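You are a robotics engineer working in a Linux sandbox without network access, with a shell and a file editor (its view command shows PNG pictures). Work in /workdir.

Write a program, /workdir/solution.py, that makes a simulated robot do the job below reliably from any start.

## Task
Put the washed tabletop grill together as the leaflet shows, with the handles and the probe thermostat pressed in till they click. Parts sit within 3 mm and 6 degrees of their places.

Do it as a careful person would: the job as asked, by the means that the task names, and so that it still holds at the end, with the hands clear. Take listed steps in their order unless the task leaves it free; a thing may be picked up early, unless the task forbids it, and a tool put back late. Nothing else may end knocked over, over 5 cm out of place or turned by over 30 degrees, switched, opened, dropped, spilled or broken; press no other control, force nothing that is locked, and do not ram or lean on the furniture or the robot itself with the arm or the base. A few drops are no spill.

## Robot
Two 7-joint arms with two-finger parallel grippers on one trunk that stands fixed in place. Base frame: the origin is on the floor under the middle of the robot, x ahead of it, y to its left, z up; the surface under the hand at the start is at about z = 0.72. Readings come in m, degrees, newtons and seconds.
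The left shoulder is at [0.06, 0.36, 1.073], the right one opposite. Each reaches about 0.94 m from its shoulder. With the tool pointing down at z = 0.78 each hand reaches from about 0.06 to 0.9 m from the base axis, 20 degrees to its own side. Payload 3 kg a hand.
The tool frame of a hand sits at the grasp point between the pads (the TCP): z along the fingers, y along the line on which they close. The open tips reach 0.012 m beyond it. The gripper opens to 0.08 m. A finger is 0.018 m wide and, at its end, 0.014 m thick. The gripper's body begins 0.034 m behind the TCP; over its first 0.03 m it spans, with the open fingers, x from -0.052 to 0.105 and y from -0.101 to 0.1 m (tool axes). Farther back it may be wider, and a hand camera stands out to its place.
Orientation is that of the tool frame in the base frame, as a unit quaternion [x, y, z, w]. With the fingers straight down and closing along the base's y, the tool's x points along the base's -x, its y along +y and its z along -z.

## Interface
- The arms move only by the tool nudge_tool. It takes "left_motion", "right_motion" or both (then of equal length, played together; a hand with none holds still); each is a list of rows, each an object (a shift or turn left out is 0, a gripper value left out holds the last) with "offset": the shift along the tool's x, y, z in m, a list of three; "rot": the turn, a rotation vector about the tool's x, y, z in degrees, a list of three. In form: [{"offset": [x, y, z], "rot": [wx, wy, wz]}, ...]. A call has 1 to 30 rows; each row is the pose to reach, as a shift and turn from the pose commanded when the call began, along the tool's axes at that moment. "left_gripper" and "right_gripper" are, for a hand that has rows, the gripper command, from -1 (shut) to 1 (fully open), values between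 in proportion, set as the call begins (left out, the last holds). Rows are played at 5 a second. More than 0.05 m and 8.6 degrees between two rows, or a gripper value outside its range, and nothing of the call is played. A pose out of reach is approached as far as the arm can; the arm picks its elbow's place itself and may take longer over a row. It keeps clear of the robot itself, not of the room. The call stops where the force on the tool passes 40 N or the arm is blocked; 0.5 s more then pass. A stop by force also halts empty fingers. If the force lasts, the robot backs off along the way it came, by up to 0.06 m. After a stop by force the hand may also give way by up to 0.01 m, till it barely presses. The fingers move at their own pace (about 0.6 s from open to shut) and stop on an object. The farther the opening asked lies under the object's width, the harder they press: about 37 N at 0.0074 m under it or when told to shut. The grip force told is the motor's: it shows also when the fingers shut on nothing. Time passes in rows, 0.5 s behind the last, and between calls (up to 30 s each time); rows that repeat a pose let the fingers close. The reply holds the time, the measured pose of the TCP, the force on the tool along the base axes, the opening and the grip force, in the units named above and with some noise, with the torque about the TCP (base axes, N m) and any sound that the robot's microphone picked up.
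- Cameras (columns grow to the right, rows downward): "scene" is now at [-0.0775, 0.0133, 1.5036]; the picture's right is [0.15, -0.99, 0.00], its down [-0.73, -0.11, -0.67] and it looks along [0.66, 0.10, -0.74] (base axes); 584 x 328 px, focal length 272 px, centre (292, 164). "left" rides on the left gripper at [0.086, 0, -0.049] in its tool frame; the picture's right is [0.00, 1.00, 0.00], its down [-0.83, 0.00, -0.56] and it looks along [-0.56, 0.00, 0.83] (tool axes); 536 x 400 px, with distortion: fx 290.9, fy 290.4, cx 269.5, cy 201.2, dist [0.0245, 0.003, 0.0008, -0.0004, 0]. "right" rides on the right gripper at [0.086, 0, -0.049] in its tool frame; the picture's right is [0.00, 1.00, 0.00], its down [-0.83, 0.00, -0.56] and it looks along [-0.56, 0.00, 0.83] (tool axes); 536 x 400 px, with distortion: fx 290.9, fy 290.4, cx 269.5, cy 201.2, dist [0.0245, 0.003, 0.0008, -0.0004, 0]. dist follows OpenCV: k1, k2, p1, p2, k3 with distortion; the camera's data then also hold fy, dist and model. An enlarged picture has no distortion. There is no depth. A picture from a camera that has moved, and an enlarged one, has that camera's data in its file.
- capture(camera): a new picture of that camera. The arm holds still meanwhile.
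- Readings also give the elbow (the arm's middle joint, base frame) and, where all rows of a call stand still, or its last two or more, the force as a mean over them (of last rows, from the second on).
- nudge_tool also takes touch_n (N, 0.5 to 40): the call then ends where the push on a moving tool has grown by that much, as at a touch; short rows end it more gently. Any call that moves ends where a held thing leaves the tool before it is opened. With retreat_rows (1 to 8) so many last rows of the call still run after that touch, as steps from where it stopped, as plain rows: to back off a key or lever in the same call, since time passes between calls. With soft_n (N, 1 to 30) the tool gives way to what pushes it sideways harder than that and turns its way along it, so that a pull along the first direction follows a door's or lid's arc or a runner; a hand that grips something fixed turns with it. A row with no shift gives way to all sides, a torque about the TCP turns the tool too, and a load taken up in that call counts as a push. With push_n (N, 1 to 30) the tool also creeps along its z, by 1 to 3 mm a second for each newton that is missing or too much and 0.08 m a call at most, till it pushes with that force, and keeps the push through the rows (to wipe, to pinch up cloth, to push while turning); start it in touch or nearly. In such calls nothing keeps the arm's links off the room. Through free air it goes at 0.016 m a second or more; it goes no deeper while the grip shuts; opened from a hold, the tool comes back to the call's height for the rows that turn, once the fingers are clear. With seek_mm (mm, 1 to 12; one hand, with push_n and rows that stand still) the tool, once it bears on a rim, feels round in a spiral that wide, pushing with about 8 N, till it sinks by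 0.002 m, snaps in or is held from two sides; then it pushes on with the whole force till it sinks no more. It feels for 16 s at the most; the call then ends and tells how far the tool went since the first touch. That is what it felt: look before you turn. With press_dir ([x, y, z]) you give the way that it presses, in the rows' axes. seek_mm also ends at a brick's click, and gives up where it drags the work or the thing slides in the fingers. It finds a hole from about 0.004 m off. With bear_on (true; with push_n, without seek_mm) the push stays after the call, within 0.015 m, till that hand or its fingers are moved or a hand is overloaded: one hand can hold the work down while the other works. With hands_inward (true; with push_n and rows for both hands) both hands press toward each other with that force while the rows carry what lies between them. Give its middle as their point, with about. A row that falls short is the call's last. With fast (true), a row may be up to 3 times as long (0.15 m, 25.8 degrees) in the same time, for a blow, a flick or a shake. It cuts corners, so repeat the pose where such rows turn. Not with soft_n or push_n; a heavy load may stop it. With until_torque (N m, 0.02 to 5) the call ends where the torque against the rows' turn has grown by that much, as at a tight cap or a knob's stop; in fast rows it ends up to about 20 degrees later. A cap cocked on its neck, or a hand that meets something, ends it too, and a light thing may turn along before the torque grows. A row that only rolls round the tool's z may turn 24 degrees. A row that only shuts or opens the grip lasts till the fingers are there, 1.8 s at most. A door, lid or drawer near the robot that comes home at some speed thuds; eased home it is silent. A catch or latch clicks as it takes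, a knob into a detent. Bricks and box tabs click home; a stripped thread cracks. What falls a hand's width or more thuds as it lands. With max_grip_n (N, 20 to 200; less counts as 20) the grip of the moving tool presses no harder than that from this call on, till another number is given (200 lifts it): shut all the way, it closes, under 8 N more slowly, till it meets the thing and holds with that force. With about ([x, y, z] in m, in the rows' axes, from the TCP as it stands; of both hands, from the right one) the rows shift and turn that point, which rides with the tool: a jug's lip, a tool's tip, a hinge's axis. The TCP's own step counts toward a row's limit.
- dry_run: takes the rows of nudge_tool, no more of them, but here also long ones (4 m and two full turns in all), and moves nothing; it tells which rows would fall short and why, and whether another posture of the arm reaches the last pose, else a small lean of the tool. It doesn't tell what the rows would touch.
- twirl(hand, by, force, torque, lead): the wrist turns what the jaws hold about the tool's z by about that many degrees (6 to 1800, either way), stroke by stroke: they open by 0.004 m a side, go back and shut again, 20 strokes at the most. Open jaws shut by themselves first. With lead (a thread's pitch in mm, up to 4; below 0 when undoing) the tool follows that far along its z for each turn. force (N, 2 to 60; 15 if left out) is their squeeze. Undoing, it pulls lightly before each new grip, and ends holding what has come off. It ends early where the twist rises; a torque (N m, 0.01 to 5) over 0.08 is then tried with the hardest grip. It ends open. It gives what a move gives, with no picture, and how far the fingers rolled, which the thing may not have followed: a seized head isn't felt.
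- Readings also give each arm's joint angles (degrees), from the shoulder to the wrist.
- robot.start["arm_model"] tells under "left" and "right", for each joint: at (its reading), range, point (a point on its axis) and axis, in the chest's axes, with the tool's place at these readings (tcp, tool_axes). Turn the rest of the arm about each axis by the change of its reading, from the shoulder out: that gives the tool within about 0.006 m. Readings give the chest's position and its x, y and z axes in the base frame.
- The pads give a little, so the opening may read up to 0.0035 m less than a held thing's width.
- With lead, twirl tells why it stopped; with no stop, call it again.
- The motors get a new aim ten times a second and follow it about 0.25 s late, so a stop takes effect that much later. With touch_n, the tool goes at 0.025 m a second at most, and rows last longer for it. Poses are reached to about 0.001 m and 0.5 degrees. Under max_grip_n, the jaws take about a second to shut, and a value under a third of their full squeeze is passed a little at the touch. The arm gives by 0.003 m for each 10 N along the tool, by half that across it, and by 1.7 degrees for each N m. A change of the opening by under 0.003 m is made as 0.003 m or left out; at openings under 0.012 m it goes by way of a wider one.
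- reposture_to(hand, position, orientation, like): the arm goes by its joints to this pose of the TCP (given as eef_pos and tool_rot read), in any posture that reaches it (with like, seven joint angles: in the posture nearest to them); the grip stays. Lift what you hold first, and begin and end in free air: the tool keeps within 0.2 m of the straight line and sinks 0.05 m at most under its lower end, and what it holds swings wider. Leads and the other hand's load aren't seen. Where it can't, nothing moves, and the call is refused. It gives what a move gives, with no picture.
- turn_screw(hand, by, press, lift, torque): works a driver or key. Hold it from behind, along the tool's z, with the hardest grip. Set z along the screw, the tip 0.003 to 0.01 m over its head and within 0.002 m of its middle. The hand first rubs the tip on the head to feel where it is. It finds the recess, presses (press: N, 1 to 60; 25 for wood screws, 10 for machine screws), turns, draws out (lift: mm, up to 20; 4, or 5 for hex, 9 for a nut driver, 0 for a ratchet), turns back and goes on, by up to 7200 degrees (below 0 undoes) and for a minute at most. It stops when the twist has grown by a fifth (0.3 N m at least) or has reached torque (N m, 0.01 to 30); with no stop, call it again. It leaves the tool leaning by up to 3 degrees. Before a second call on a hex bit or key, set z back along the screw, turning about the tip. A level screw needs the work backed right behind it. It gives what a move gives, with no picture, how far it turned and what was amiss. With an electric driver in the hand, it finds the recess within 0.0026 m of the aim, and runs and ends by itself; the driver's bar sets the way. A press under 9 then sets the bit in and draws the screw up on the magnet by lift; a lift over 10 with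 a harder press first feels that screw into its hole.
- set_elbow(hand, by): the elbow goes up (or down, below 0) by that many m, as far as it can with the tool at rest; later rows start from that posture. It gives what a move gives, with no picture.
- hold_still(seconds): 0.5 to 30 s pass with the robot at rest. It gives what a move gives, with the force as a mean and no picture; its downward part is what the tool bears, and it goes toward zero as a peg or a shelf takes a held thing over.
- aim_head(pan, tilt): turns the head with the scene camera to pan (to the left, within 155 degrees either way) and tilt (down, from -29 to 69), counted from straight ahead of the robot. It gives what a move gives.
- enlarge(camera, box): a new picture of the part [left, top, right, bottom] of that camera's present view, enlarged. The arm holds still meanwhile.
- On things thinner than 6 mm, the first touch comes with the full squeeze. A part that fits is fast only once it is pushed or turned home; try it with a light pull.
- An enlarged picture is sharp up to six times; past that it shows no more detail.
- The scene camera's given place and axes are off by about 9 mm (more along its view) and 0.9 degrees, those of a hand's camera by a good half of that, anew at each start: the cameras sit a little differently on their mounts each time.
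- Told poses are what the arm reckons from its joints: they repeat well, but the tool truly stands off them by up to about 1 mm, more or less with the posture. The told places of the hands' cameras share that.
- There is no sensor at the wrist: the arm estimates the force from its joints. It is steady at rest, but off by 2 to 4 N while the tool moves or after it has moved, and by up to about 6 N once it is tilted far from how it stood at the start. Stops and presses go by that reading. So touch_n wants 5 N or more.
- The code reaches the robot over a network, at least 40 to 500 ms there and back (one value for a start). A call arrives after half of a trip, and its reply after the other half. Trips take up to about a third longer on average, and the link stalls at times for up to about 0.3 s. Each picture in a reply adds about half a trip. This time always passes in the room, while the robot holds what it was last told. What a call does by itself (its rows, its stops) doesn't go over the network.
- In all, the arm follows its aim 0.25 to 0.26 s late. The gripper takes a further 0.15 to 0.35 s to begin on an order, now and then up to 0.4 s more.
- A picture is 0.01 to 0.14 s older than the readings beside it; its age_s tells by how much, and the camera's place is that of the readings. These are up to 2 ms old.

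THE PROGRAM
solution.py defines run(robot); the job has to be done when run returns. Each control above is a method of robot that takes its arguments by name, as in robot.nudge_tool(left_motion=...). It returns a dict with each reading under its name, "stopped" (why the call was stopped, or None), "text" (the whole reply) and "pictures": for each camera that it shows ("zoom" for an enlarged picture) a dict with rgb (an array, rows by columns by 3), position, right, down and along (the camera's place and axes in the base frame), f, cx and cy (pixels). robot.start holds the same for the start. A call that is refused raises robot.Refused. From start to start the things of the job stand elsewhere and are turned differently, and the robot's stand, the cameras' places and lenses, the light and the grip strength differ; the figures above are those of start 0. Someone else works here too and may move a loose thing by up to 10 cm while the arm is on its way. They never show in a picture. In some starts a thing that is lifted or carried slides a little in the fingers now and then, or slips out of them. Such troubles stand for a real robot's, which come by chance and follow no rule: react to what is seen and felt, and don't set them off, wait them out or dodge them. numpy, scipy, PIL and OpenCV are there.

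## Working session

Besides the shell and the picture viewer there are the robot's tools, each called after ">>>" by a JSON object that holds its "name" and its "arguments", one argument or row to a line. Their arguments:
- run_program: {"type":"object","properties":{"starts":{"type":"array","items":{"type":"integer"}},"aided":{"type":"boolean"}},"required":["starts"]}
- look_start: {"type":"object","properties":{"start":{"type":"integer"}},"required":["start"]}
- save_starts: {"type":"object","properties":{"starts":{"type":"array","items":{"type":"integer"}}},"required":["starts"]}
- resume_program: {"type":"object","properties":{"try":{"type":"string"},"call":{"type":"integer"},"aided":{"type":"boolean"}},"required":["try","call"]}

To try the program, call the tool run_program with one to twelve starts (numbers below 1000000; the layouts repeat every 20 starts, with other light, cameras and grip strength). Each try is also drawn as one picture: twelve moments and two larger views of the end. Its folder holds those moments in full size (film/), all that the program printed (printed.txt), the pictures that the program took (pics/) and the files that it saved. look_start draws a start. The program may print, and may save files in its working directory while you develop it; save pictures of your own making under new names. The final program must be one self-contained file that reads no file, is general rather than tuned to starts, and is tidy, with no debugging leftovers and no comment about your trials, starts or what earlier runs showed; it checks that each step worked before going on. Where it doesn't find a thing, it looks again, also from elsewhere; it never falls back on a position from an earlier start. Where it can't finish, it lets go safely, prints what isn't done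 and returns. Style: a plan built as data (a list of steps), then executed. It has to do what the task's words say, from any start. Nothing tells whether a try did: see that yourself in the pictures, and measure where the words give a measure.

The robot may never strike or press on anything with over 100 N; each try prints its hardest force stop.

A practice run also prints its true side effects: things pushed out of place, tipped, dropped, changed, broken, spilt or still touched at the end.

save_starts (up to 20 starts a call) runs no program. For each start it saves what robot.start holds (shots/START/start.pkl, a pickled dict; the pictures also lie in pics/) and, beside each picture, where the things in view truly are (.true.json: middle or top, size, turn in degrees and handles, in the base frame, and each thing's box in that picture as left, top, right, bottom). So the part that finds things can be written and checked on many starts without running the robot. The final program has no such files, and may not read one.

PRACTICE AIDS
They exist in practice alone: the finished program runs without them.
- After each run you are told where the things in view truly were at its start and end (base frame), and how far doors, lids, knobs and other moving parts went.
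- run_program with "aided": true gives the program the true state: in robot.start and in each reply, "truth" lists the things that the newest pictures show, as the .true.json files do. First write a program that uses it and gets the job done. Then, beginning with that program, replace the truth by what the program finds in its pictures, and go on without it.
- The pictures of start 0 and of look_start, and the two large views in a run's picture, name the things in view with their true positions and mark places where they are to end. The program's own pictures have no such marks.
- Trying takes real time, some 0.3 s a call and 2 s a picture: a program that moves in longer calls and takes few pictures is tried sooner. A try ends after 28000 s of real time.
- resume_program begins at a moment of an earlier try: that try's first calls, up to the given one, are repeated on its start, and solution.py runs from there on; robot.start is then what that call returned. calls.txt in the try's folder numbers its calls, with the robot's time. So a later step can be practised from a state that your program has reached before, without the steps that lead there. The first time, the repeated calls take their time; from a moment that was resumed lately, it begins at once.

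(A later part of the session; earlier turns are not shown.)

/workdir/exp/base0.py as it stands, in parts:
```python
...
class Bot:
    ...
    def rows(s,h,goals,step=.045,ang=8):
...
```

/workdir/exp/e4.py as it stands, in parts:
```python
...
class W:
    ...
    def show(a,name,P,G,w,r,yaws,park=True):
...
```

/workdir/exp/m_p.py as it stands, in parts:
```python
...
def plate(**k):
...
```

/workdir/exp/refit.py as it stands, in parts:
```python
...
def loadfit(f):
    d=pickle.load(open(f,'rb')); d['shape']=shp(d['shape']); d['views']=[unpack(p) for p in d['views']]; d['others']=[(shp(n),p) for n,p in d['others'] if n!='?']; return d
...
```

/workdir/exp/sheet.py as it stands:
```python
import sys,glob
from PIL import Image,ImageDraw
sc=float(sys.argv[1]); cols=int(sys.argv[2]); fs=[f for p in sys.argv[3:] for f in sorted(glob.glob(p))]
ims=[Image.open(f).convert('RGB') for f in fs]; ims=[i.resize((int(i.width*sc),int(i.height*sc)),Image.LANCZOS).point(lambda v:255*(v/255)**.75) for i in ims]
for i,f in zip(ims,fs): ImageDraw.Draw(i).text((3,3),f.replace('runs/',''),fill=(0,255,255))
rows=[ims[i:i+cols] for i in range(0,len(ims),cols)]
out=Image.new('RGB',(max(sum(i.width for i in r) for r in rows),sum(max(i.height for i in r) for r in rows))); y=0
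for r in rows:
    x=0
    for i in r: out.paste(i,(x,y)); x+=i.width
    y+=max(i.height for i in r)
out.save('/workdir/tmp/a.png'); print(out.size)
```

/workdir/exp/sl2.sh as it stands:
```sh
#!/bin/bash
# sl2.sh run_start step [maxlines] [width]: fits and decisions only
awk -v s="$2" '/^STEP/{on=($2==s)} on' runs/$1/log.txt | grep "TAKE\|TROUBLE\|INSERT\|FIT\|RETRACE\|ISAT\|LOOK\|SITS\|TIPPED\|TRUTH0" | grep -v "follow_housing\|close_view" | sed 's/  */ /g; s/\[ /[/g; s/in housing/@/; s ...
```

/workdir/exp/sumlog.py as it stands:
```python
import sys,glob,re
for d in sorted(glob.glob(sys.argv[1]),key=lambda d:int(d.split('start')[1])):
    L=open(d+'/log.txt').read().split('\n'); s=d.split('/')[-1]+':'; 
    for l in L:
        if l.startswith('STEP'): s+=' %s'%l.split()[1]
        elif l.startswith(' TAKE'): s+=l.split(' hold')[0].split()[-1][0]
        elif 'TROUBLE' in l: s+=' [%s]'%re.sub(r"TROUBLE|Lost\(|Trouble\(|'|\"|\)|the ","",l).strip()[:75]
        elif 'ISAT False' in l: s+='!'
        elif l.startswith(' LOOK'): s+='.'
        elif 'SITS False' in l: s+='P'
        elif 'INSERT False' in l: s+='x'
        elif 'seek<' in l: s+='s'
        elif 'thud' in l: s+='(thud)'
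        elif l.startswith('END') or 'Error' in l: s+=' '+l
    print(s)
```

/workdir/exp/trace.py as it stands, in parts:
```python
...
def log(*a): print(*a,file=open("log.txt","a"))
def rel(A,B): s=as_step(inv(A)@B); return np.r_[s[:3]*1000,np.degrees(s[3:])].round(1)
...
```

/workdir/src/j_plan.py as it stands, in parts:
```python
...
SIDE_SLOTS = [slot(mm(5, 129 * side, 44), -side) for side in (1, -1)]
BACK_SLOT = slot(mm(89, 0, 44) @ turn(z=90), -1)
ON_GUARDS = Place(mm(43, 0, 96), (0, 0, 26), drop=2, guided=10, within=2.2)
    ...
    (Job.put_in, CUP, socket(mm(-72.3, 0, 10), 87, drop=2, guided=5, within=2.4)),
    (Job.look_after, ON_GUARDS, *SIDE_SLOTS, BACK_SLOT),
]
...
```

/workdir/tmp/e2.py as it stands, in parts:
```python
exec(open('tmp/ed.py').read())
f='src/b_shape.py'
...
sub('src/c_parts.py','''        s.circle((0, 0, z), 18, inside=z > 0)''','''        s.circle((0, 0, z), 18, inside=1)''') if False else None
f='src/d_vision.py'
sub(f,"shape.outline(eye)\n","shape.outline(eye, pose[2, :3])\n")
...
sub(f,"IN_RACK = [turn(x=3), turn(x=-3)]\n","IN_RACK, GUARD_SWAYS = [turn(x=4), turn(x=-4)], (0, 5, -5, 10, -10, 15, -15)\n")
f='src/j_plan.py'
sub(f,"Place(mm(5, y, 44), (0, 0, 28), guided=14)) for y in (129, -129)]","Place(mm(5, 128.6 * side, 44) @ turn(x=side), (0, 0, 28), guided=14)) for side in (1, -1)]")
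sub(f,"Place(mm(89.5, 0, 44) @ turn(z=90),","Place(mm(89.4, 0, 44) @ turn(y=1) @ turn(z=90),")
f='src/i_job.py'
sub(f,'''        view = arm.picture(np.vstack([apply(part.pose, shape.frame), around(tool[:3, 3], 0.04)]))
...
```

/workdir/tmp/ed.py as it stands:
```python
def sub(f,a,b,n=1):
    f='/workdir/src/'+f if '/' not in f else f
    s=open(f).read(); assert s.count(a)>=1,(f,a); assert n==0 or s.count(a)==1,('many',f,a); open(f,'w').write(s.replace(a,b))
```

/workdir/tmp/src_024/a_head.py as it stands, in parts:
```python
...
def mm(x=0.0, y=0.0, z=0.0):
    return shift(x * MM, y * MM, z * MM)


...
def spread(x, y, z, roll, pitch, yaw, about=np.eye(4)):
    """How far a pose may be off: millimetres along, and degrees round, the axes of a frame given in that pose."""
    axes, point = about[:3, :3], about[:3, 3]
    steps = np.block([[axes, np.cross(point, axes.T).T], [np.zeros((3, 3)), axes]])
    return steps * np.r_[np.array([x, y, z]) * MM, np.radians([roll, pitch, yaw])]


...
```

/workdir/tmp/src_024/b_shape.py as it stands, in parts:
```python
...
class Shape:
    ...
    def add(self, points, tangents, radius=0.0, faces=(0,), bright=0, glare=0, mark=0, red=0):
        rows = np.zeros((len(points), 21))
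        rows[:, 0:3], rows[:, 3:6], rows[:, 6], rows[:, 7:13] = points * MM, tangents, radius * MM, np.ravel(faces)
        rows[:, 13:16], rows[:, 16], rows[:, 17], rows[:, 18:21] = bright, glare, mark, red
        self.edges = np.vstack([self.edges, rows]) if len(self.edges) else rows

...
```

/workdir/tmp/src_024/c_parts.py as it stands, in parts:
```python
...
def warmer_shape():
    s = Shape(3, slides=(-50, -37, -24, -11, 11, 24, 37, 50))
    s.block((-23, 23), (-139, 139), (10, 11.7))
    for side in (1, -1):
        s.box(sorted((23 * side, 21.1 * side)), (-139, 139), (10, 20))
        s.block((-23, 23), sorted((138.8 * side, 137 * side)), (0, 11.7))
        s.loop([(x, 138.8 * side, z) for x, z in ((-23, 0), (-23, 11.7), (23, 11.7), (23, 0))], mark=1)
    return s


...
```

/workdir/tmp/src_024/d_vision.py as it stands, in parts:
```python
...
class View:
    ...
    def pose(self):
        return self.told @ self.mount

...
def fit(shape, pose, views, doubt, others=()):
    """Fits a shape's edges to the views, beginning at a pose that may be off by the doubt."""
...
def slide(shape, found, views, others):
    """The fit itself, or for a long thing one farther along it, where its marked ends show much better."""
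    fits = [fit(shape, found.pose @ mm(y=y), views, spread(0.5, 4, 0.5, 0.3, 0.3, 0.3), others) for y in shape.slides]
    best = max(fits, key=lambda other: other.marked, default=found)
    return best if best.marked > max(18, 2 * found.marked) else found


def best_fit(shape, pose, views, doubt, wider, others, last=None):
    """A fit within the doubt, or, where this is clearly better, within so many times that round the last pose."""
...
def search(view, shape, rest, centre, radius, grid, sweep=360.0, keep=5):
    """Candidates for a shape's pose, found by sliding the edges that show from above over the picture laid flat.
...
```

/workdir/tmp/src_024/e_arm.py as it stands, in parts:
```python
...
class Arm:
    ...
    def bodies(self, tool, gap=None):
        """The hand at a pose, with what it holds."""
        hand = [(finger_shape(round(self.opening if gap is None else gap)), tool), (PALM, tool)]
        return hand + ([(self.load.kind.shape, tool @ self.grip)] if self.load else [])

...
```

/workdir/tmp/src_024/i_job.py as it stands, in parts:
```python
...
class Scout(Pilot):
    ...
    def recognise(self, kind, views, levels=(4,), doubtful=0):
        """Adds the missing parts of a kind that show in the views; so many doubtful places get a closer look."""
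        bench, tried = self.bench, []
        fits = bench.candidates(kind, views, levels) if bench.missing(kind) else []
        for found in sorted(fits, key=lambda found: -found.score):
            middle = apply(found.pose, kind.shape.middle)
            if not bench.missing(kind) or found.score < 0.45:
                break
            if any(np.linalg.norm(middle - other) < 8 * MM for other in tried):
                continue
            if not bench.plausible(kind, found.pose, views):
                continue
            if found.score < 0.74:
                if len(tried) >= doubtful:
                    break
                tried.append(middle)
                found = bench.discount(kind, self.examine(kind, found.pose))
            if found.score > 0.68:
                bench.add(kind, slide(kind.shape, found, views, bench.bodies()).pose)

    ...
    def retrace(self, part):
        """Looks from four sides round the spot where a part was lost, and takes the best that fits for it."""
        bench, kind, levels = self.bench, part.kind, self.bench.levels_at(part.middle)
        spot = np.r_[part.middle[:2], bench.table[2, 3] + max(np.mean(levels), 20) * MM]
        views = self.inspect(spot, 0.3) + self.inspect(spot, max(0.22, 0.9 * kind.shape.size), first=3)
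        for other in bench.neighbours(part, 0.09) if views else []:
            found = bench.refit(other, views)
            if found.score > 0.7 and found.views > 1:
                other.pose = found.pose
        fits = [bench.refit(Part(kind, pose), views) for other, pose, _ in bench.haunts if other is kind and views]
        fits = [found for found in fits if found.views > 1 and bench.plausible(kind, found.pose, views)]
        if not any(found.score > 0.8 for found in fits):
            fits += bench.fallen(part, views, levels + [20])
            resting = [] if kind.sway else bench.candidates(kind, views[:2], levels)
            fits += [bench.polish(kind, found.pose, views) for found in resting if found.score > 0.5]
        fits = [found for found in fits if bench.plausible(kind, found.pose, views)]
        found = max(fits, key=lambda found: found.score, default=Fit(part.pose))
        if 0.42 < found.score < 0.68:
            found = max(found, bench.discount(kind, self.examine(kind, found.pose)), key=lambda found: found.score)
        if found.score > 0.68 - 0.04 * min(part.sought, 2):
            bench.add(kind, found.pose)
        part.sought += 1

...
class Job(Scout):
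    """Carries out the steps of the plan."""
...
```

```bash
cd /workdir; python3 exp/sumlog.py 'runs/024_*'; cat > exp/tr.py <<'E'
import glob,sys,re
for d in sorted(glob.glob(sys.argv[1])):
    L=open(d+'/log.txt').read().split('\n'); o=d.split('start')[1]+': '
    for tag in ('TRUTH0','TRUTH '):
        l=[x for x in L if x.startswith(tag)]
        if l: o+=' | '+' '.join(re.sub(r'^(\w)\w*_(\w)\w*',r'\1\2',w) for w in l[-1].split() if any(k in w for k in ('guard','warm')+(('plate(',) if tag=='TRUTH0' else ())))
    print(re.sub(r',\d+\|-?\d+,','|',o), open(d+'/printed.txt').read()[:100].strip())
E
python3 exp/tr.py 'runs/024_*'; grep -c SLID runs/024_*/log.txt | tr '\n' ' ' | sed 's/runs.024_start//g; s/.log.txt//g'
```

```text
024_start53: 0r [grease chute did not come between fingers as it should call 54]r 1l 2l 3r 4l 5l 6r 7l 8l 9r 10l!!l 11l 12l.. 13r 14r 15lr.....P 13l..P.P.... END t 1208 real 1777 calls 668
024_start81: 0r 1l 2l 3l 4l 5r 6r 7l 8ls 9r 10l 11l 12l.. 13r 14r 15r.....P 13l..P.P.... END t 1024 real 1552 calls 574
024_start84: 0r 1l 2l 3l 4r 5llr 6r 7l 8l 9r 10l 11l 12l [long splash guard is not where it was call 401]l.. 13r 14l 15r.....P 13r..P.P.... END t 1344 real 1933 calls 651
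024_start87: 0l 1l 2l 3r 4l 5r 6r 7l 8l 9r 10l 11l 12l [long splash guard is not where it was call 360]l.. 13r 14r 15lr.....P 13l..P.P.... END t 1207 real 1757 calls 636
024_start88: 0r 1l 2l 3l 4l 5 [(choose insulator cannot be brought to its place by either hand call 158]lrrr 6l 7l 8l 9r 10l 11l 12l.. 13l 14r 15r.......P.P.... END t 1393 real 2001 calls 637
024_start90: 0r 1l 2l 3l 4l 5r 6r 7l 8l 9r 10l 11l 12l.. 13r 14r 15r.....P 13l..P.P.P 13l..P..P 13l.... END t 1180 real 1718 calls 661
024_start97: 0r 1l 2l 3l 4l 5l 6r 7l 8l 9r 10l 11l 12l.. 13l 14r 15r......P..P..P.... END t 1202 real 1739 calls 590
024_start100: 0l 1l 2l 3l 4l 5r 6r 7l 8l 9r 10l 11l 12l.. 13l 14rxx 15r.......P.P.... END t 1010 real 1546 calls 581
024_start102: 0l 1l 2l 3l 4l 5rrl 6rr 7l 8l 9r 10l 11l 12l.. 13l 14r 15r......P..P.... END t 1242 real 1785 calls 633
024_start105: 0r 1l 2l 3l 4r 5r 6r 7l 8r 9r 10r 11r 12r.. 13r 14l 15rxx.....P 13l..P.P.... END t 1080 real 1700 calls 599
024_start106: 0r 1l 2l 3r 4l 5rrr 6r 7l 8l 9r 10l 11l 12l [long splash guard is not where it was call 403]l.. 13r [bun warmer has not stayed in its place call 494]l 14r 15r......P..P.... END t 1184 real 1808 calls 678
024_start112: 0r 1l 2l 3r 4l 5rrr 6r 7l 8l 9r 10l 11l 12l.. 13r 14l 15l......P..P.... END t 1004 real 1541 calls 593
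100:  | cp(0,-1|0) bw(43,0|0) lg(91,0|2) sg(5,128|1) sg(4,-127|3) | bw(44,2|0) lg(90,0|2) sg(5,129|1) sg(5,-127|5) 
102:  | cp(1,1|0) bw(44,2|0) lg(91,1|3) sg(4,129|1) sg(6,-127|4) | bw(44,-1|0) lg(90,1|2) sg(4,127|5) sg(6,-129|1) 
105:  | cp(-1,-2|0) bw(43,1|0) lg(90,1|3) sg(4,128|1) sg(4,-128|3) | bw(43,-2|0) lg(90,0|2) sg(4,129|1) sg(4,-127|5) 
106:  | cp(0,1|0) bw(42,0|0) lg(91,-1|3) sg(5,127|3) sg(5,-127|3) | bw(41,0|0) lg(91,1|2) sg(4,127|4) sg(5,-127|3) 
112:  | cp(1,-1|0) bw(43,1|0) lg(91,0|2) sg(5,127|2) sg(5,-128|2) | bw(44,-1|0) lg(90,0|2) sg(6,126|5) sg(5,-129|0) 
53:  | cp(-2,1|0) bw(43,1|0) lg(90,-1|2) sg(5,128|2) sg(6,-127|2) | bw(41,-2|0) lg(90,0|2) sg(5,128|1) sg(5,-127|4) 
81:  | cp(0,0|0) bw(44,1|0) lg(91,0|2) sg(5,127|2) sg(6,-127|3) | bw(44,-1|0) lg(90,0|2) sg(5,129|0) sg(6,-127|5) 
84:  | cp(-2,-1|0) bw(44,0|0) lg(90,0|2) sg(5,127|3) sg(6,-128|1) | bw(43,-1|0) lg(90,0|2) sg(6,130|1) sg(5,-127|5) 
87:  | cp(0,-1|0) bw(43,1|0) lg(90,-1|2) sg(4,128|2) sg(6,-128|2) | bw(43,-2|0) lg(91,1|3) sg(4,130|1) sg(5,-127|4) 
88:  | cp(-1,-1|0) bw(42,0|0) lg(91,-1|3) sg(5,128|1) sg(5,-127|4) | bw(43,1|0) lg(91,0|2) sg(5,129|0) sg(5,-127|4) 
90:  | cp(2,1|0) bw(45,2|0) lg(91,-1|2) sg(6,128|1) sg(6,-127|4) | bw(44,-1|0) lg(90,0|2) sg(4,129|0) sg(4,-128|2) 
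97:  | cp(0,-2|0) bw(44,1|0) lg(91,0|3) sg(4,127|2) sg(6,-128|2) | bw(44,2|0) lg(90,0|2) sg(5,128|2) sg(6,-128|3) 
100:0 102:0 105:0 106:2 112:0 53:0 81:1 84:0 87:0 88:0 90:0 97:0 
```

```bash
cd /workdir && cat exp/gt.py; ls runs/024_start81 | grep -v "^f[0-9]\|^v[0-9]\|^state"; sed -n '/^def plate_shape/,/^def /p' src/c_parts.py
```

```text
import sys,glob,re
# verify lean of guards and warmer offset vs truth
for d in sorted(glob.glob(sys.argv[1]),key=lambda d:int(d.split('start')[1])):
    L=open(d+'/log.txt').read().split('\n'); last={}; ins={}; st=None; T=''
    for l in L:
        if l.startswith('STEP'): st=int(l.split()[1])
        if st in(10,11,12,13) and '_verify_' in l and 'housing ' not in l.split('moved')[0]:
            last[st]=[float(x) for x in re.search(r'moved \[(.*?)\]',l).group(1).split()]
        if st==13 and 'INSERT' in l: ins=l.split('off')[1].split('cl')[0]
        if l.startswith('TRUTH'): T=l
    if 13 not in last: continue
    g=lambda p:re.findall(p+r'\((.*?)\)',T)
    sl=sorted(g('sloped_splash_guard'),key=lambda s:-float(s.split(',')[1])); f=lambda s:s.split(',')[1]+'/'+s.split(',')[-1]
    print(d[-10:],'L %.1f->%s  R %.1f->%s  B %.1f->%s  W %.1f,%.1f->%s'%(last[10][3],f(sl[0]) if sl else '',last[11][3],f(sl[-1]) if sl else '',last[12][3],[s.split(',')[0]+'/'+s.split(',')[-1] for s in g('long_splash_guard')],*last[13][:2],[s.split('|')[0] for s in g('bun_warmer')]),ins)
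calls.txt
film
film.png
log.txt
pics
printed.txt
solution.py
def plate_shape():
    s = Shape(3)
    s.block((-79.5, 81), (-120, 120), (10, 14))
    s.box((77, 81), (-120, 120), (10, 26))
    s.rectangle((-74, 74), (-113, 113), 0)
    s.loop([(-72, 0, 14), (-50.7, 12.3, 14), (-50.7, -12.3, 14)], inside=1, mark=1)
    for side in (1, -1):
        s.box((-81, -77), sorted((12 * side, 120 * side)), (10, 26))
        s.box((-77, 77), sorted((116 * side, 120 * side)), (10, 26))
        s.block(sorted((74 * side, 71.5 * side)), (-113, 113), (0, 10))
        s.block((-74, 74), sorted((113 * side, 110.5 * side)), (0, 10))
    return s


def handle_shape():
```

```bash
cd /workdir && cat > exp/pl.py <<'E'
import sys,glob,re,numpy as np
step=int(sys.argv[2]); name=sys.argv[3]; E=[]
for d in sorted(glob.glob(sys.argv[1])):
    L=open(d+'/log.txt').read().split('\n'); st=None; rows=[]; T=None; grip=''; ins=''; cv=[]; arm=''
    for l in L:
        if l.startswith('TRUTH0'): T=l; break
        if l.startswith('STEP'): st=int(l.split()[1])
        if st==step and 'TAKE' in l: arm=l.split('hold')[0].split()[-1][0]+l.split('hold')[1].split()[0]
        if st==step and 'ISAT' in l: rows=[float(x) for x in re.search(r'\[(.*?)\]',l).group(1).split()]
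        if st==step and 'measure_seat' in l: sc=' '.join(l.split()[2:5])
        if st==step and 'INSERT' in l: ins=re.search(r'\[(.*?)\]',l).group(1)
        if st==step and 'close_view' in l: cv=l.split()[2]+' '+' '.join(re.search(r'in housing \[(.*?)\]',l).group(1).split()[:3])
    if not T or not rows: continue
    t=re.search(name+r'\((.*?)\|',T); 
    if not t: continue
    t=[float(x) for x in t.group(1).split(',')][:2]; E.append(np.r_[t,rows[:2]])
    print(d[5:8],d.split('start')[1],arm,'true',t,'seen',rows[:3],rows[5],sc,'ins',' '.join(ins.split()),'cv',cv)
E=np.array(E); print('mean',E.mean(0).round(2),'sd',E.std(0).round(2),'sd of diff',(E[:,:2]-E[:,2:]).std(0).round(2))
E
python3 exp/pl.py 'runs/02[34]_*' 7 cooking_plate
```

```text
023 53 l0 true [-2.0, 2.0] seen [-1.6, 0.5, 0.6] 0.2 0.78/744 0.71/288 0.87/456 ins -58.2 0.3 -104.6 cv 0.95/65 0.3 -0.2 0.1
023 74 l4 true [-1.0, -2.0] seen [-0.4, -1.6, 0.8] -0.1 0.80/900 0.74/407 0.87/496 ins -57.3 -0.3 -103.7 cv 0.97/67 -0.1 -0.2 0.1
023 80 l4 true [-1.0, 0.0] seen [-1.0, -0.0, 0.3] -0.3 0.87/823 0.89/323 0.85/500 ins -57.3 0. -105.2 cv 0.99/60 0.9 0.1 -0.1
023 81 l4 true [0.0, 0.0] seen [-1.1, -0.6, 1.5] -0.1 0.79/903 0.70/372 0.87/531 ins -58.1 -1.4 -103.7 cv 0.88/69 -0.1 -0.1 0.
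023 84 l4 true [1.0, 1.0] seen [0.3, 0.9, 0.6] 0.6 0.89/769 0.90/315 0.88/454 ins -57.5 -0.4 -102.9 cv 0.99/60 -1.3 0.3 -0.2
023 87 l4 true [0.0, 1.0] seen [-0.3, 0.6, 1.1] -0.3 0.74/867 0.64/365 0.85/502 ins -58.1 0.1 -104.1 cv 0.92/58 0.4 -0. 0.
023 88 l4 true [-1.0, 1.0] seen [-1.9, 0.3, 1.4] -0.2 0.78/829 0.71/333 0.85/496 ins -58.6 -0.1 -104.6 cv 0.96/58 1.5 -0. 0.
023 89 l4 true [-1.0, 0.0] seen [-0.9, 0.3, 1.0] -0.1 0.87/887 0.94/398 0.81/489 ins -59.1 -0.6 -104.1 cv 0.96/63 0.8 0.2 -0.2
023 90 l4 true [0.0, 0.0] seen [-1.0, 0.1, 0.3] 0.1 0.83/862 0.83/332 0.82/530 ins -57.1 0.2 -103.8 cv 0.95/65 -0.4 -0.2 0.1
023 91 l4 true [0.0, 1.0] seen [-0.1, 1.5, 0.5] 0.4 0.86/805 0.88/332 0.85/473 ins -57.9 0.1 -104.3 cv 0.99/52 0.2 0.1 -0.1
023 97 l4 true [-4.0, 1.0] seen [-1.1, 0.6, 1.6] -0.4 0.81/871 0.78/393 0.85/478 ins -60.2 0.1 -103. cv 0.92/41 1.6 -0. -0.
023 98 l4 true [-1.0, 0.0] seen [-0.5, -0.6, 1.2] -0.2 0.80/826 0.76/398 0.84/430 ins -59.6 -0.3 -103.2 cv 0.92/49 1.6 -0. -0.
024 100 l4 true [0.0, -1.0] seen [-0.2, -0.7, 1.0] -0.2 0.89/830 0.90/326 0.87/504 ins -57.7 0.4 -103.8 cv 0.99/57 -0. -1.3 0.
024 102 l4 true [1.0, 1.0] seen [0.6, 0.4, 0.8] 0.0 0.90/909 0.93/389 0.88/520 ins -57.8 0.2 -104.1 cv 0.99/56 0.6 -0.2 -0.2
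024 105 l4 true [-1.0, -2.0] seen [-1.1, -1.5, 0.9] -0.6 0.90/750 0.90/335 0.90/415 ins -59. -0.2 -103.3 cv 0.97/63 0.4 -1. 0.5
024 106 l4 true [0.0, 1.0] seen [-0.1, 0.9, 1.0] -0.1 0.88/890 0.86/403 0.89/488 ins -59.1 -0.4 -103.5 cv 0.97/46 0.3 0.4 0.1
024 112 l4 true [1.0, -1.0] seen [0.3, -0.7, 0.7] -0.4 0.89/841 0.91/391 0.88/450 ins -57.3 0.1 -103.8 cv 0.99/60 -0.6 -0.9 -0.4
024 53 l0 true [-2.0, 1.0] seen [-1.9, 0.1, 0.8] 0.1 0.90/744 0.92/287 0.85/457 ins -58. -0. -104.3 cv 1.00/65 0.2 -1.9 -0.2
024 81 l4 true [0.0, 0.0] seen [-0.2, -0.0, 1.0] -0.3 0.87/891 0.89/376 0.85/515 ins -57.7 -0.3 -104. cv 0.94/66 -0.1 -1.1 0.7
024 84 l4 true [-2.0, -1.0] seen [-1.8, -0.6, 0.7] -0.3 0.89/754 0.90/324 0.88/430 ins -58.3 -0.2 -104. cv 0.97/67 -1.2 -0.5 -0.3
024 87 l4 true [0.0, -1.0] seen [0.1, -0.9, 0.9] -0.0 0.90/885 0.91/374 0.89/511 ins -58.8 -0.1 -103.7 cv 0.98/58 0.7 -2. 0.5
024 88 l4 true [-1.0, -1.0] seen [-1.3, -1.2, 1.3] -0.0 0.86/848 0.88/351 0.85/497 ins -58.5 -0.8 -104.3 cv 0.92/50 1.6 -1.3 0.3
024 90 l4 true [2.0, 1.0] seen [1.5, 0.6, 0.6] 0.7 0.85/893 0.89/330 0.83/563 ins -57.3 -0.2 -102.9 cv 0.96/59 -1. -1.1 -1.
024 97 l4 true [0.0, -2.0] seen [-0.1, -1.7, 1.1] -0.0 0.88/873 0.91/397 0.85/476 ins -59.3 -0.7 -103.2 cv 0.98/40 1.5 -1.4 1.
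mean [-0.5   0.   -0.57 -0.14] sd [1.22 1.12 0.83 0.84] sd of diff [0.76 0.5 ]
```

```bash
cd /workdir && echo == 106; exp/sl2.sh 024_start106 13 30 150; for s in 84 87 106; do echo == $s; exp/sl2.sh 024_start$s 12 6 170; done; echo == 53; exp/sl2.sh 024_start53 10 22 130
```

```text
== 106
 TAKE bun warmer right hold 2 slack 0 at [8.1 -529.2 -0.4 2.1 -1.6 85.1] to [43. 0. 96. 0. 0. 0.]
 f213_take_warmer 0.69/329 [-1.4 -0.3 -0.1 -0.9 -0. 0.2] @ [8.3 -530.7 -0.6 1.4 -2.3 85.3]
 f214_take_warmer 0.72/327 [-1.4 -0.6 0.2 -0.6 -0. 0.1] @ [8.6 -530.7 -0.3 1.6 -2.1 85.2]
 f217_grip_warmer 0.56/494 0.74/165 0.53/328 [0.6 1.6 -0.2 5. -0.6 -0.7] @ [42.9 0.5 146.5 4.9 -0.1 -1. ]
 f218_grip_warmer 0.59/477 0.67/160 0.59/317 [0.7 4.1 0.7 6.2 0. -0.5] @ [43.1 3.1 147.4 6. 0.6 -0.8]
 f221_grip_warmer 0.48/572 0.55/165 0.48/407 [-0.2 1. -1.4 4. -0.1 0.2] @ [41.2 -0.6 123.2 -1. 0.7 0.9]
 f222_grip_warmer 0.62/527 0.88/149 0.58/378 [0.9 6.2 2. 1.7 -2.7 1. ] @ [42.9 6.2 126.4 1.8 -2.6 0.9]
 f225_grip_warmer 0.57/588 0.68/161 0.56/429 [0.4 1.7 -0.3 4.6 -0.4 -0.9] @ [40.4 -6.1 122.2 -2.2 3.1 -1.1]
 f226_grip_warmer 0.56/592 0.93/163 0.45/432 [-1.2 -6. -1.6 -0.3 0.6 0.2] @ [40.4 -5.9 122.5 -0.3 0.8 0.2]
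 f229_grip_warmer 0.49/571 0.53/163 0.49/407 [-0.2 1.3 -1.5 3.8 -0.1 0.3] @ [41.3 -0.4 122.6 -0.8 0.8 1. ]
 f230_grip_warmer 0.57/551 0.94/153 0.48/398 [-0.2 5.2 0.7 2.1 0.1 1.2] @ [41.7 5.4 124.4 2.1 0.5 1.1]
 INSERT True off [0.4 0.9 0.7] clicked False
 f233_seat_warmer 0.26/807 0.30/309 0.23/500 [3.1 -0.9 2. 2.9 1.2 0.8] @ [46.1 -0.9 98. 2.9 1.2 0.8]
 f234_seat_warmer 0.51/719 0.60/280 0.51/439 [0.5 2.1 -21.5 -9.4 -0.5 0.1] @ [43.5 2.1 74.5 -9.4 -0.5 0.1]
 f236_examine_warmer 0.36/1017 0.35/511 0.30/507 [-0.9 -1.9 -1.9 0.7 -0.8 0.3] @ [42.1 -1.9 94.1 0.7 -0.8 0.3]
 f237_examine_warmer 0.38/920 0.31/507 0.47/413 [-0.7 -2.6 -4.2 1.7 -2.1 1. ] @ [42.3 -2.6 91.8 1.7 -2.1 1. ]
 f238_examine_warmer 0.50/924 0.42/436 0.55/488 [0.1 0.4 0.9 0.3 -0.7 -0. ] @ [43.7 2.5 75.4 -9.1 -1.2 0.1]
 f239_examine_warmer 0.45/848 0.36/441 0.51/404 [0.3 -0.2 2.2 0.6 -2.4 0.1] @ [44. 2.1 76.8 -8.8 -2.8 0.4]
 TROUBLE Lost('the bun warmer has not stayed in its place') call 494
 SLID [-0.1 -11.6 -0.3 0. -0. -0.1] 0.26/12 -> 0.36/49
 SLID [-0.7 -12.7 -0.5 0.2 -0.1 -0.1] 0.26/13 -> 0.37/48
 f241_examine_warmer 0.86/1036 0.85/516 0.87/520 [0.1 -4.3 0.1 -0.1 0. 0. ] @ [44. -106.4 93.6 -9.5 -1.2 0.1]
 RETRACE 2 bun warmer last [42.9 0.2 96. 0. -0. 0. ] -> [(array([44. , -106.4, 93.6, -9.5, -1.2, 0.1]), False)] 69s
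 TAKE bun warmer left hold 0 slack 0 at [44. -106.4 93.6 -9.5 -1.2 0.1] to [43. 0. 96. 0. 0. 0.]
 f243_take_warmer 0.90/327 [0.2 0.6 -0.8 -0.1 0.1 -0. ] @ [43.9 -107.1 92.9 2. -14.7 -179.2]
 f246_grip_warmer 0.89/522 0.97/157 0.88/365 [0. 1.4 -0.4 0.1 0.5 -0. ] @ [42.3 -1.5 146.2 -0.7 0.3 179.9]
 f249_grip_warmer 0.90/568 0.96/157 0.89/409 [0.2 1. -0.5 -0. -0.4 -0.1] @ [43.4 0.7 123.7 1.4 0.4 179.8]
 INSERT True off [-0.6 0.1 -0.4] clicked False
 f252_seat_warmer 0.88/822 0.90/327 0.88/495 [1.3 -0.1 0. -0. 0.1 -0.2] @ [41.7 0.1 96. -0.2 -0. 179.8]
 ISAT True [1.3 -0.1 0. -0. 0.1 -0.2]
== 84
 TAKE long splash guard left hold 0 slack 0 at [204.7 -38. 6.9 4.7 -4.8 -90.7] to [89. 0. 44. 0. 0. 90.]
 f188_take_guard 0.31/143 [0. -0.1 -0. -1.8 -0. 2.4] @ [204.5 -38.1 6.9 3.2 -3.4 -88.3]
 f189_take_guard 0.28/144 [0. -0.2 -0. -2.1 -0. 2.6] @ [204.4 -38.1 6.9 2.9 -3.2 -88.2]
 TROUBLE Lost('the long splash guard is not where it was') call 401
 RETRACE 1 long splash guard last [204.6 -38.1 6.9 4.7 -4.8 -90.7] -> [(array([204.5, -38.4, 5.7, 5. , -5. , -90.6]), False)] 32s
 TAKE long splash guard left hold 2 slack 0 at [204.5 -38.4 5.7 5. -5. -90.6] to [89. 0. 44. 0. 0. 90.]
== 87
 TAKE long splash guard left hold 0 slack 0 at [202.8 -5.8 5.4 -3.6 -3.5 86.8] to [89. 0. 44. 0. 0. 90.]
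 f163_take_guard 0.67/169 [-0. 0. 0.1 0.1 0. -0. ] @ [202.9 -5.9 5.5 3.6 -3.7 -93.1]
 f164_take_guard 0.68/170 [-0. 0. 0.1 0.1 0. -0. ] @ [202.9 -5.9 5.5 3.6 -3.7 -93.1]
 TROUBLE Lost('the long splash guard is not where it was') call 360
 RETRACE 1 long splash guard last [202.9 -5.7 5.4 3.5 -3.6 -93.1] -> [(array([202.2, -5.2, 4.7, 3.2, -3.2, -93.1]), False)] 15s
 TAKE long splash guard left hold 1 slack 0 at [202.2 -5.2 4.7 3.2 -3.2 -93.1] to [89. 0. 44. 0. 0. 90.]
== 106
 TAKE long splash guard left hold 0 slack 0 at [203.2 15.5 4.6 -3.2 -3.4 88.9] to [89. 0. 44. 0. 0. 90.]
 f187_take_guard 0.67/190 [-0. -0. 0.2 0.4 0. -0. ] @ [203.2 15.7 4.8 3.7 -3.6 -91. ]
 f188_take_guard 0.39/135 [0.2 -1. 0. -8.4 -0. -0. ] @ [202.3 15.5 4.5 -3.2 3.4 -91. ]
 TROUBLE Lost('the long splash guard is not where it was') call 403
 RETRACE 1 long splash guard last [203.2 15.5 4.6 3.4 -3.3 -91. ] -> [(array([203.2, 15.6, 5.5, 3.9, -3.8, -91. ]), False)] 35s
 TAKE long splash guard left hold 1 slack 0 at [203.2 15.6 5.5 3.9 -3.8 -91. ] to [89. 0. 44. 0. 0. 90.]
== 53
 TAKE sloped splash guard left hold 0 slack 2 at [173.1 15.3 5. 3.4 -3.2 -89.3] to [5. 129. 44. 0. 0. 0.]
 f135_take_guard 0.93/207 [0.4 -0. 0.1 -0.2 0. -0.2] @ [173.1 15. 5.1 3.2 -3. -89.5]
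 f138_grip_guard 0.90/273 0.97/139 0.81/134 [0.3 0.3 -0.8 0.4 -0.3 0. ] @ [3.6 130.4 100.5 0.7 -0. 0.1]
 f141_grip_guard 0.92/269 0.97/136 0.86/133 [-0. 0.2 -0.5 0.2 0. 0. ] @ [4.9 130.7 91.3 0.5 -0.6 0.2]
 f144_grip_guard 0.91/268 0.97/135 0.83/133 [-0.2 0.1 -0.3 0.1 0. 0. ] @ [5.7 129.7 70.1 -0.3 0.1 -0.3]
 INSERT True off [0.3 -2.1 -0.3] clicked False
 f147_seat_guard 0.87/401 0.90/203 0.84/198 [0.2 0.5 -0.1 5.7 0.1 -0.1] @ [5.2 129.5 43.9 5.7 0.1 -0.1]
 ISAT False [0.2 0.5 -0.1 5.7 0.1 -0.1]
 f149_examine_guard 0.88/431 0.91/212 0.86/219 [-0.2 -0.7 1.1 6.3 -0. -0.1] @ [4.8 128.3 45.1 6.3 -0. -0.1]
 ISAT False [-0.2 -0.7 1.1 6.3 -0. -0.1]
 TAKE sloped splash guard left hold 0 slack 0 at [4.8 128.3 45.1 6.3 -0. -0.1] to [5. 129. 44. 0. 0. 0.]
 f151_take_guard 0.95/210 [-0. -0.2 0.1 -0.3 0. 0. ] @ [4.7 128.1 45.2 6. -0. -0.1]
 f154_grip_guard 0.89/264 0.90/133 0.88/132 [2.2 -0.2 -1.9 -0.1 -0.6 0.1] @ [6.2 130.6 99.4 0.1 -0.9 0. ]
 f157_grip_guard 0.87/268 0.92/137 0.79/131 [-0.1 0.3 -0.2 0.3 0.1 0. ] @ [6.8 130.8 90.2 0.3 -0.8 0.5]
 f160_grip_guard 0.88/265 0.92/134 0.83/131 [-0.6 0.2 -0.2 0.2 0.1 -0.1] @ [4.4 129.5 69.7 -0. 0.1 -0.1]
 INSERT True off [0.4 -2.6 1.5] clicked False
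 f163_seat_guard 0.89/395 0.94/209 0.82/186 [0.3 -0. -0. 2.1 0.1 -0. ] @ [5.3 129. 44. 2.1 0.1 -0. ]
 ISAT True [0.3 -0. -0. 2.1 0.1 -0. ]
 ISAT True [0.3 -0. -0. 2.1 0.1 -0. ]
```

```bash
cd /workdir && grep "RECOGNISE bun" runs/024_start106/log.txt | cut -c1-200; python3 exp/sheet.py 0.55 2 runs/024_start106/f213*.jpg runs/024_start106/f217*.jpg runs/024_start106/f230*.jpg runs/024_start106/f234*.jpg
```

```text
  RECOGNISE bun warmer v [5, 6] [] missing 1 scores [0.28, 0.24, 0.33] 12s
  RECOGNISE bun warmer v [7, 8] [array([   7.9, -529.4,   -0.4,    2.1,   -1.6,   85.1])] missing 0 scores [0.86, 0.24, 0.23] 8s
(1848, 652)
```

View /workdir/tmp/a.png

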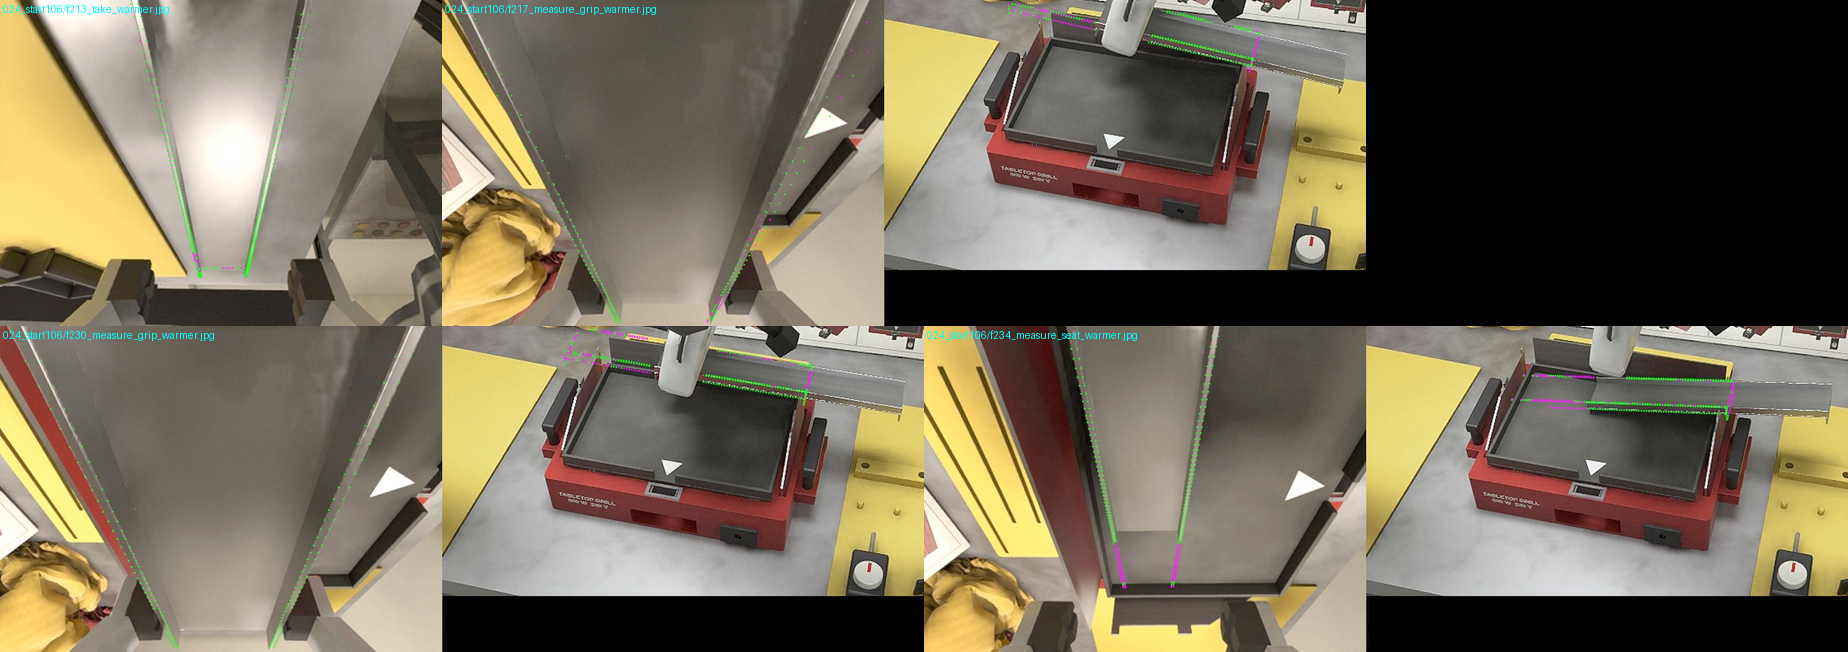

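```bash
cd /workdir && cat > tmp/e1.py <<'E'
exec(open('tmp/ed.py').read())
sub('c_parts.py','slides=(-50, -37, -24, -11, 11, 24, 37, 50)','slides=[*range(-115, 0, 13), *range(11, 116, 13)]')
sub('j_plan.py','(Job.look_after, ON_GUARDS, *SIDE_SLOTS, BACK_SLOT),','(Job.look_after, *SIDE_SLOTS, BACK_SLOT, ON_GUARDS),')
E
python3 tmp/e1.py; ./py - <<'E'
from exp.refit import *
import time
for f in ['024_start106/f217_measure_grip_warmer','024_start106/f221_measure_grip_warmer','024_start106/f213_take_warmer','024_start106/f233_measure_seat_warmer','024_start106/f236_examine_warmer']:
    d=loadfit('runs/'+f+'.pkl'); t=time.time()
    r=best_fit(d['shape'],d['pose'],d['views'],d['doubt'],(4,2,4,3,7,3),d['others']); print(f,round(r.score,2),round(r.marked),rel(d['pose'],r.pose),round(time.time()-t,1))
    for y in (-102,-89,89,102):
        q=fit(d['shape'],r.pose@mm(y=y),d['views'],spread(.5,4,.5,.3,.3,.3),d['others']); print('   ',round(q.score,2),round(q.marked),rel(d['pose'],q.pose),end='')
    print()
E
python3 exp/sheet.py 0.6 3 runs/024_start84/f188*.jpg runs/024_start87/f163*.jpg runs/024_start106/f187*.jpg
```

```text
024_start106/f217_measure_grip_warmer 0.83 26 [ -0.8 -98.3  -9.1   5.5  -0.8  -0.6] 1.3
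    0.61 3 [  -1.4 -199.1  -19.4    5.1   -0.9   -1. ]    0.63 5 [  -1.2 -185.3  -18.1    5.1   -0.9   -0.9]    0.65 11 [ 0.5 -6.3 -0.9  5.9 -0.9 -0.2]    0.62 6 [ 0.5 -3.9 -0.6  6.1 -0.9 -0. ]
024_start106/f221_measure_grip_warmer 0.61 17 [ 0.6  6.3  1.1  6.9 -0.3  0.1] 1.4
    0.91 21 [  0.9 -98.3 -11.6   6.7  -0.3   0.3]    0.71 13 [  0.8 -80.5  -9.5   6.7  -0.3   0.3]    0.39 17 [ 0.2 98.2 12.2  7.  -0.3  0.1]    0.35 15 [  0.2 114.6  14.1   7.   -0.3   0.1]
024_start106/f213_take_warmer 0.67 24 [-1.6 74.9 -1.  -0.8 -0.   0.2] 0.9
    0.72 3 [ -1.3 -28.2   0.6  -0.7  -0.    0.1]    0.66 1 [ -1.3 -15.2   0.3  -0.8  -0.    0.2]    0.51 10 [ -2.1 163.2  -2.7  -0.5  -0.1   0. ]    0.5 9 [ -2.2 172.2  -2.9  -0.4  -0.1   0. ]
024_start106/f233_measure_seat_warmer 0.48 23 [  -2.6 -105.8   24.8   -0.8   -2.5   -0.2] 1.5
    0.27 4 [  -3.  -203.4   26.4   -0.7   -2.5   -0.1]    0.26 3 [  -3.1 -198.4   25.9   -0.9   -2.5   -0.3]    0.41 16 [ -2.3 -24.3  23.7  -0.8  -2.5  -0.3]    0.4 10 [-2.2  0.2 23.4 -0.8 -2.5 -0.3]
024_start106/f236_examine_warmer 0.36 19 [-0.9 -1.9 -1.9  0.7 -0.8  0.3] 1.4
    0.4 9 [  -0.6 -102.5   -3.     0.7   -0.8    0.4]    0.39 7 [ -0.5 -98.8  -2.9   0.7  -0.8   0.5]    0.24 3 [-1.6 86.6 -0.7  0.6 -0.8  0.2]    0.23 3 [ -1.7 103.8  -0.7   0.6  -0.8   0.2]
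(1446, 356)
```

View /workdir/tmp/a.png

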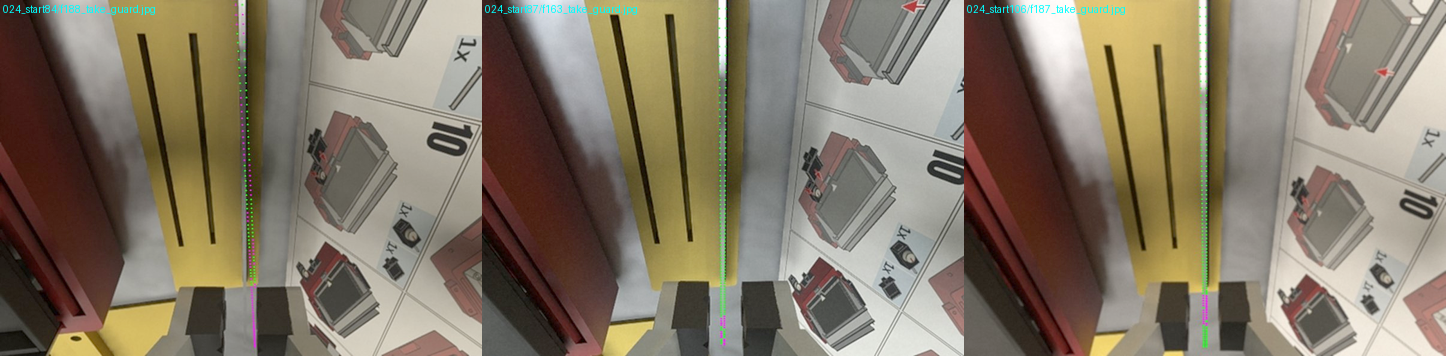

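```bash
cd /workdir && cat > tmp/e1.py <<'E'
exec(open('tmp/ed.py').read())
sub('d_vision.py','''    """The fit itself, or for a long thing one farther along it, where its marked ends show much better."""''','''    """The fit itself, or for a long thing a clearly better one farther along it, in which its marked ends show."""''')
sub('d_vision.py','''    best = max(fits, key=lambda other: other.marked, default=found)
    return best if best.marked > max(18, 2 * found.marked) else found
''','''    best = max((other for other in fits if other.marked > 15), key=lambda other: other.score, default=found)
    return best if best.score > max(found.score + 0.1, 0.6) else found
''')
sub('i_job.py','bench.add(kind, slide(kind.shape, found, views, bench.bodies()).pose)','bench.add(kind, found.pose)')
E
python3 tmp/e1.py; cat > exp/slide.py <<'E'
from refit import *
fs=sorted(glob.glob(sys.argv[1])); n=0
for f in fs:
    d=loadfit(f)
    base=fit(d['shape'],d['found'],d['views'],spread(.3,.3,.3,.2,.2,.2),d['others'])
    if base.score>.85: continue
    n+=1; r=slide(d['shape'],base,d['views'],d['others'])
    if r is not base and not ('023_start81' in f and abs(abs(rel(base.pose,r.pose)[1])-27)<8): print(f[5:-11],'%.2f/%.0f %.2f/%.0f'%(base.score,base.marked,r.score,r.marked),rel(base.pose,r.pose)[1])
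print(n)
E
(./py exp/slide.py 'runs/02[13]_*/f*_warmer.pkl' > tmp/a.txt &  ./py exp/slide.py 'runs/02[024]_*/f*_warmer.pkl' > tmp/b.txt; wait) 2>&1 | tail -5; cat tmp/a.txt tmp/b.txt
```

```text
023_start81/f281_measure_grip 0.70/10 0.86/22 17.8
023_start81/f285_measure_grip 0.69/13 0.89/26 15.9
023_start81/f288_measure_seat 0.52/14 0.66/42 18.9
023_start81/f291_examine 0.62/11 0.76/23 17.1
023_start81/f292_examine 0.79/20 0.96/37 15.1
023_start81/f349_measure_seat 0.76/26 0.91/54 -9.2
023_start81/f389_measure_seat 0.71/11 0.93/38 3.8
130
024_start106/f217_measure_grip 0.56/9 0.80/22 -99.9
024_start106/f218_measure_grip 0.63/12 0.92/28 -103.1
024_start106/f221_measure_grip 0.48/12 0.64/15 -74.0
024_start106/f225_measure_grip 0.58/15 0.85/21 -100.9
024_start106/f230_measure_grip 0.56/15 0.91/22 -106.0
024_start106/f234_measure_seat 0.51/8 0.89/55 -111.8
024_start106/f238_examine 0.51/17 0.83/27 -110.8
024_start106/f239_examine 0.45/15 0.71/31 -110.6
024_start81/f180_measure_grip 0.63/10 0.88/33 -28.6
024_start81/f181_measure_grip 0.64/11 0.87/33 -26.9
024_start81/f184_measure_grip 0.66/14 0.86/36 -28.8
024_start84/f218_measure_grip 0.70/3 0.90/19 -7.4
024_start84/f222_measure_grip 0.72/8 0.94/29 -7.1
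024_start84/f274_measure_seat 0.74/13 0.88/34 3.2
109
```

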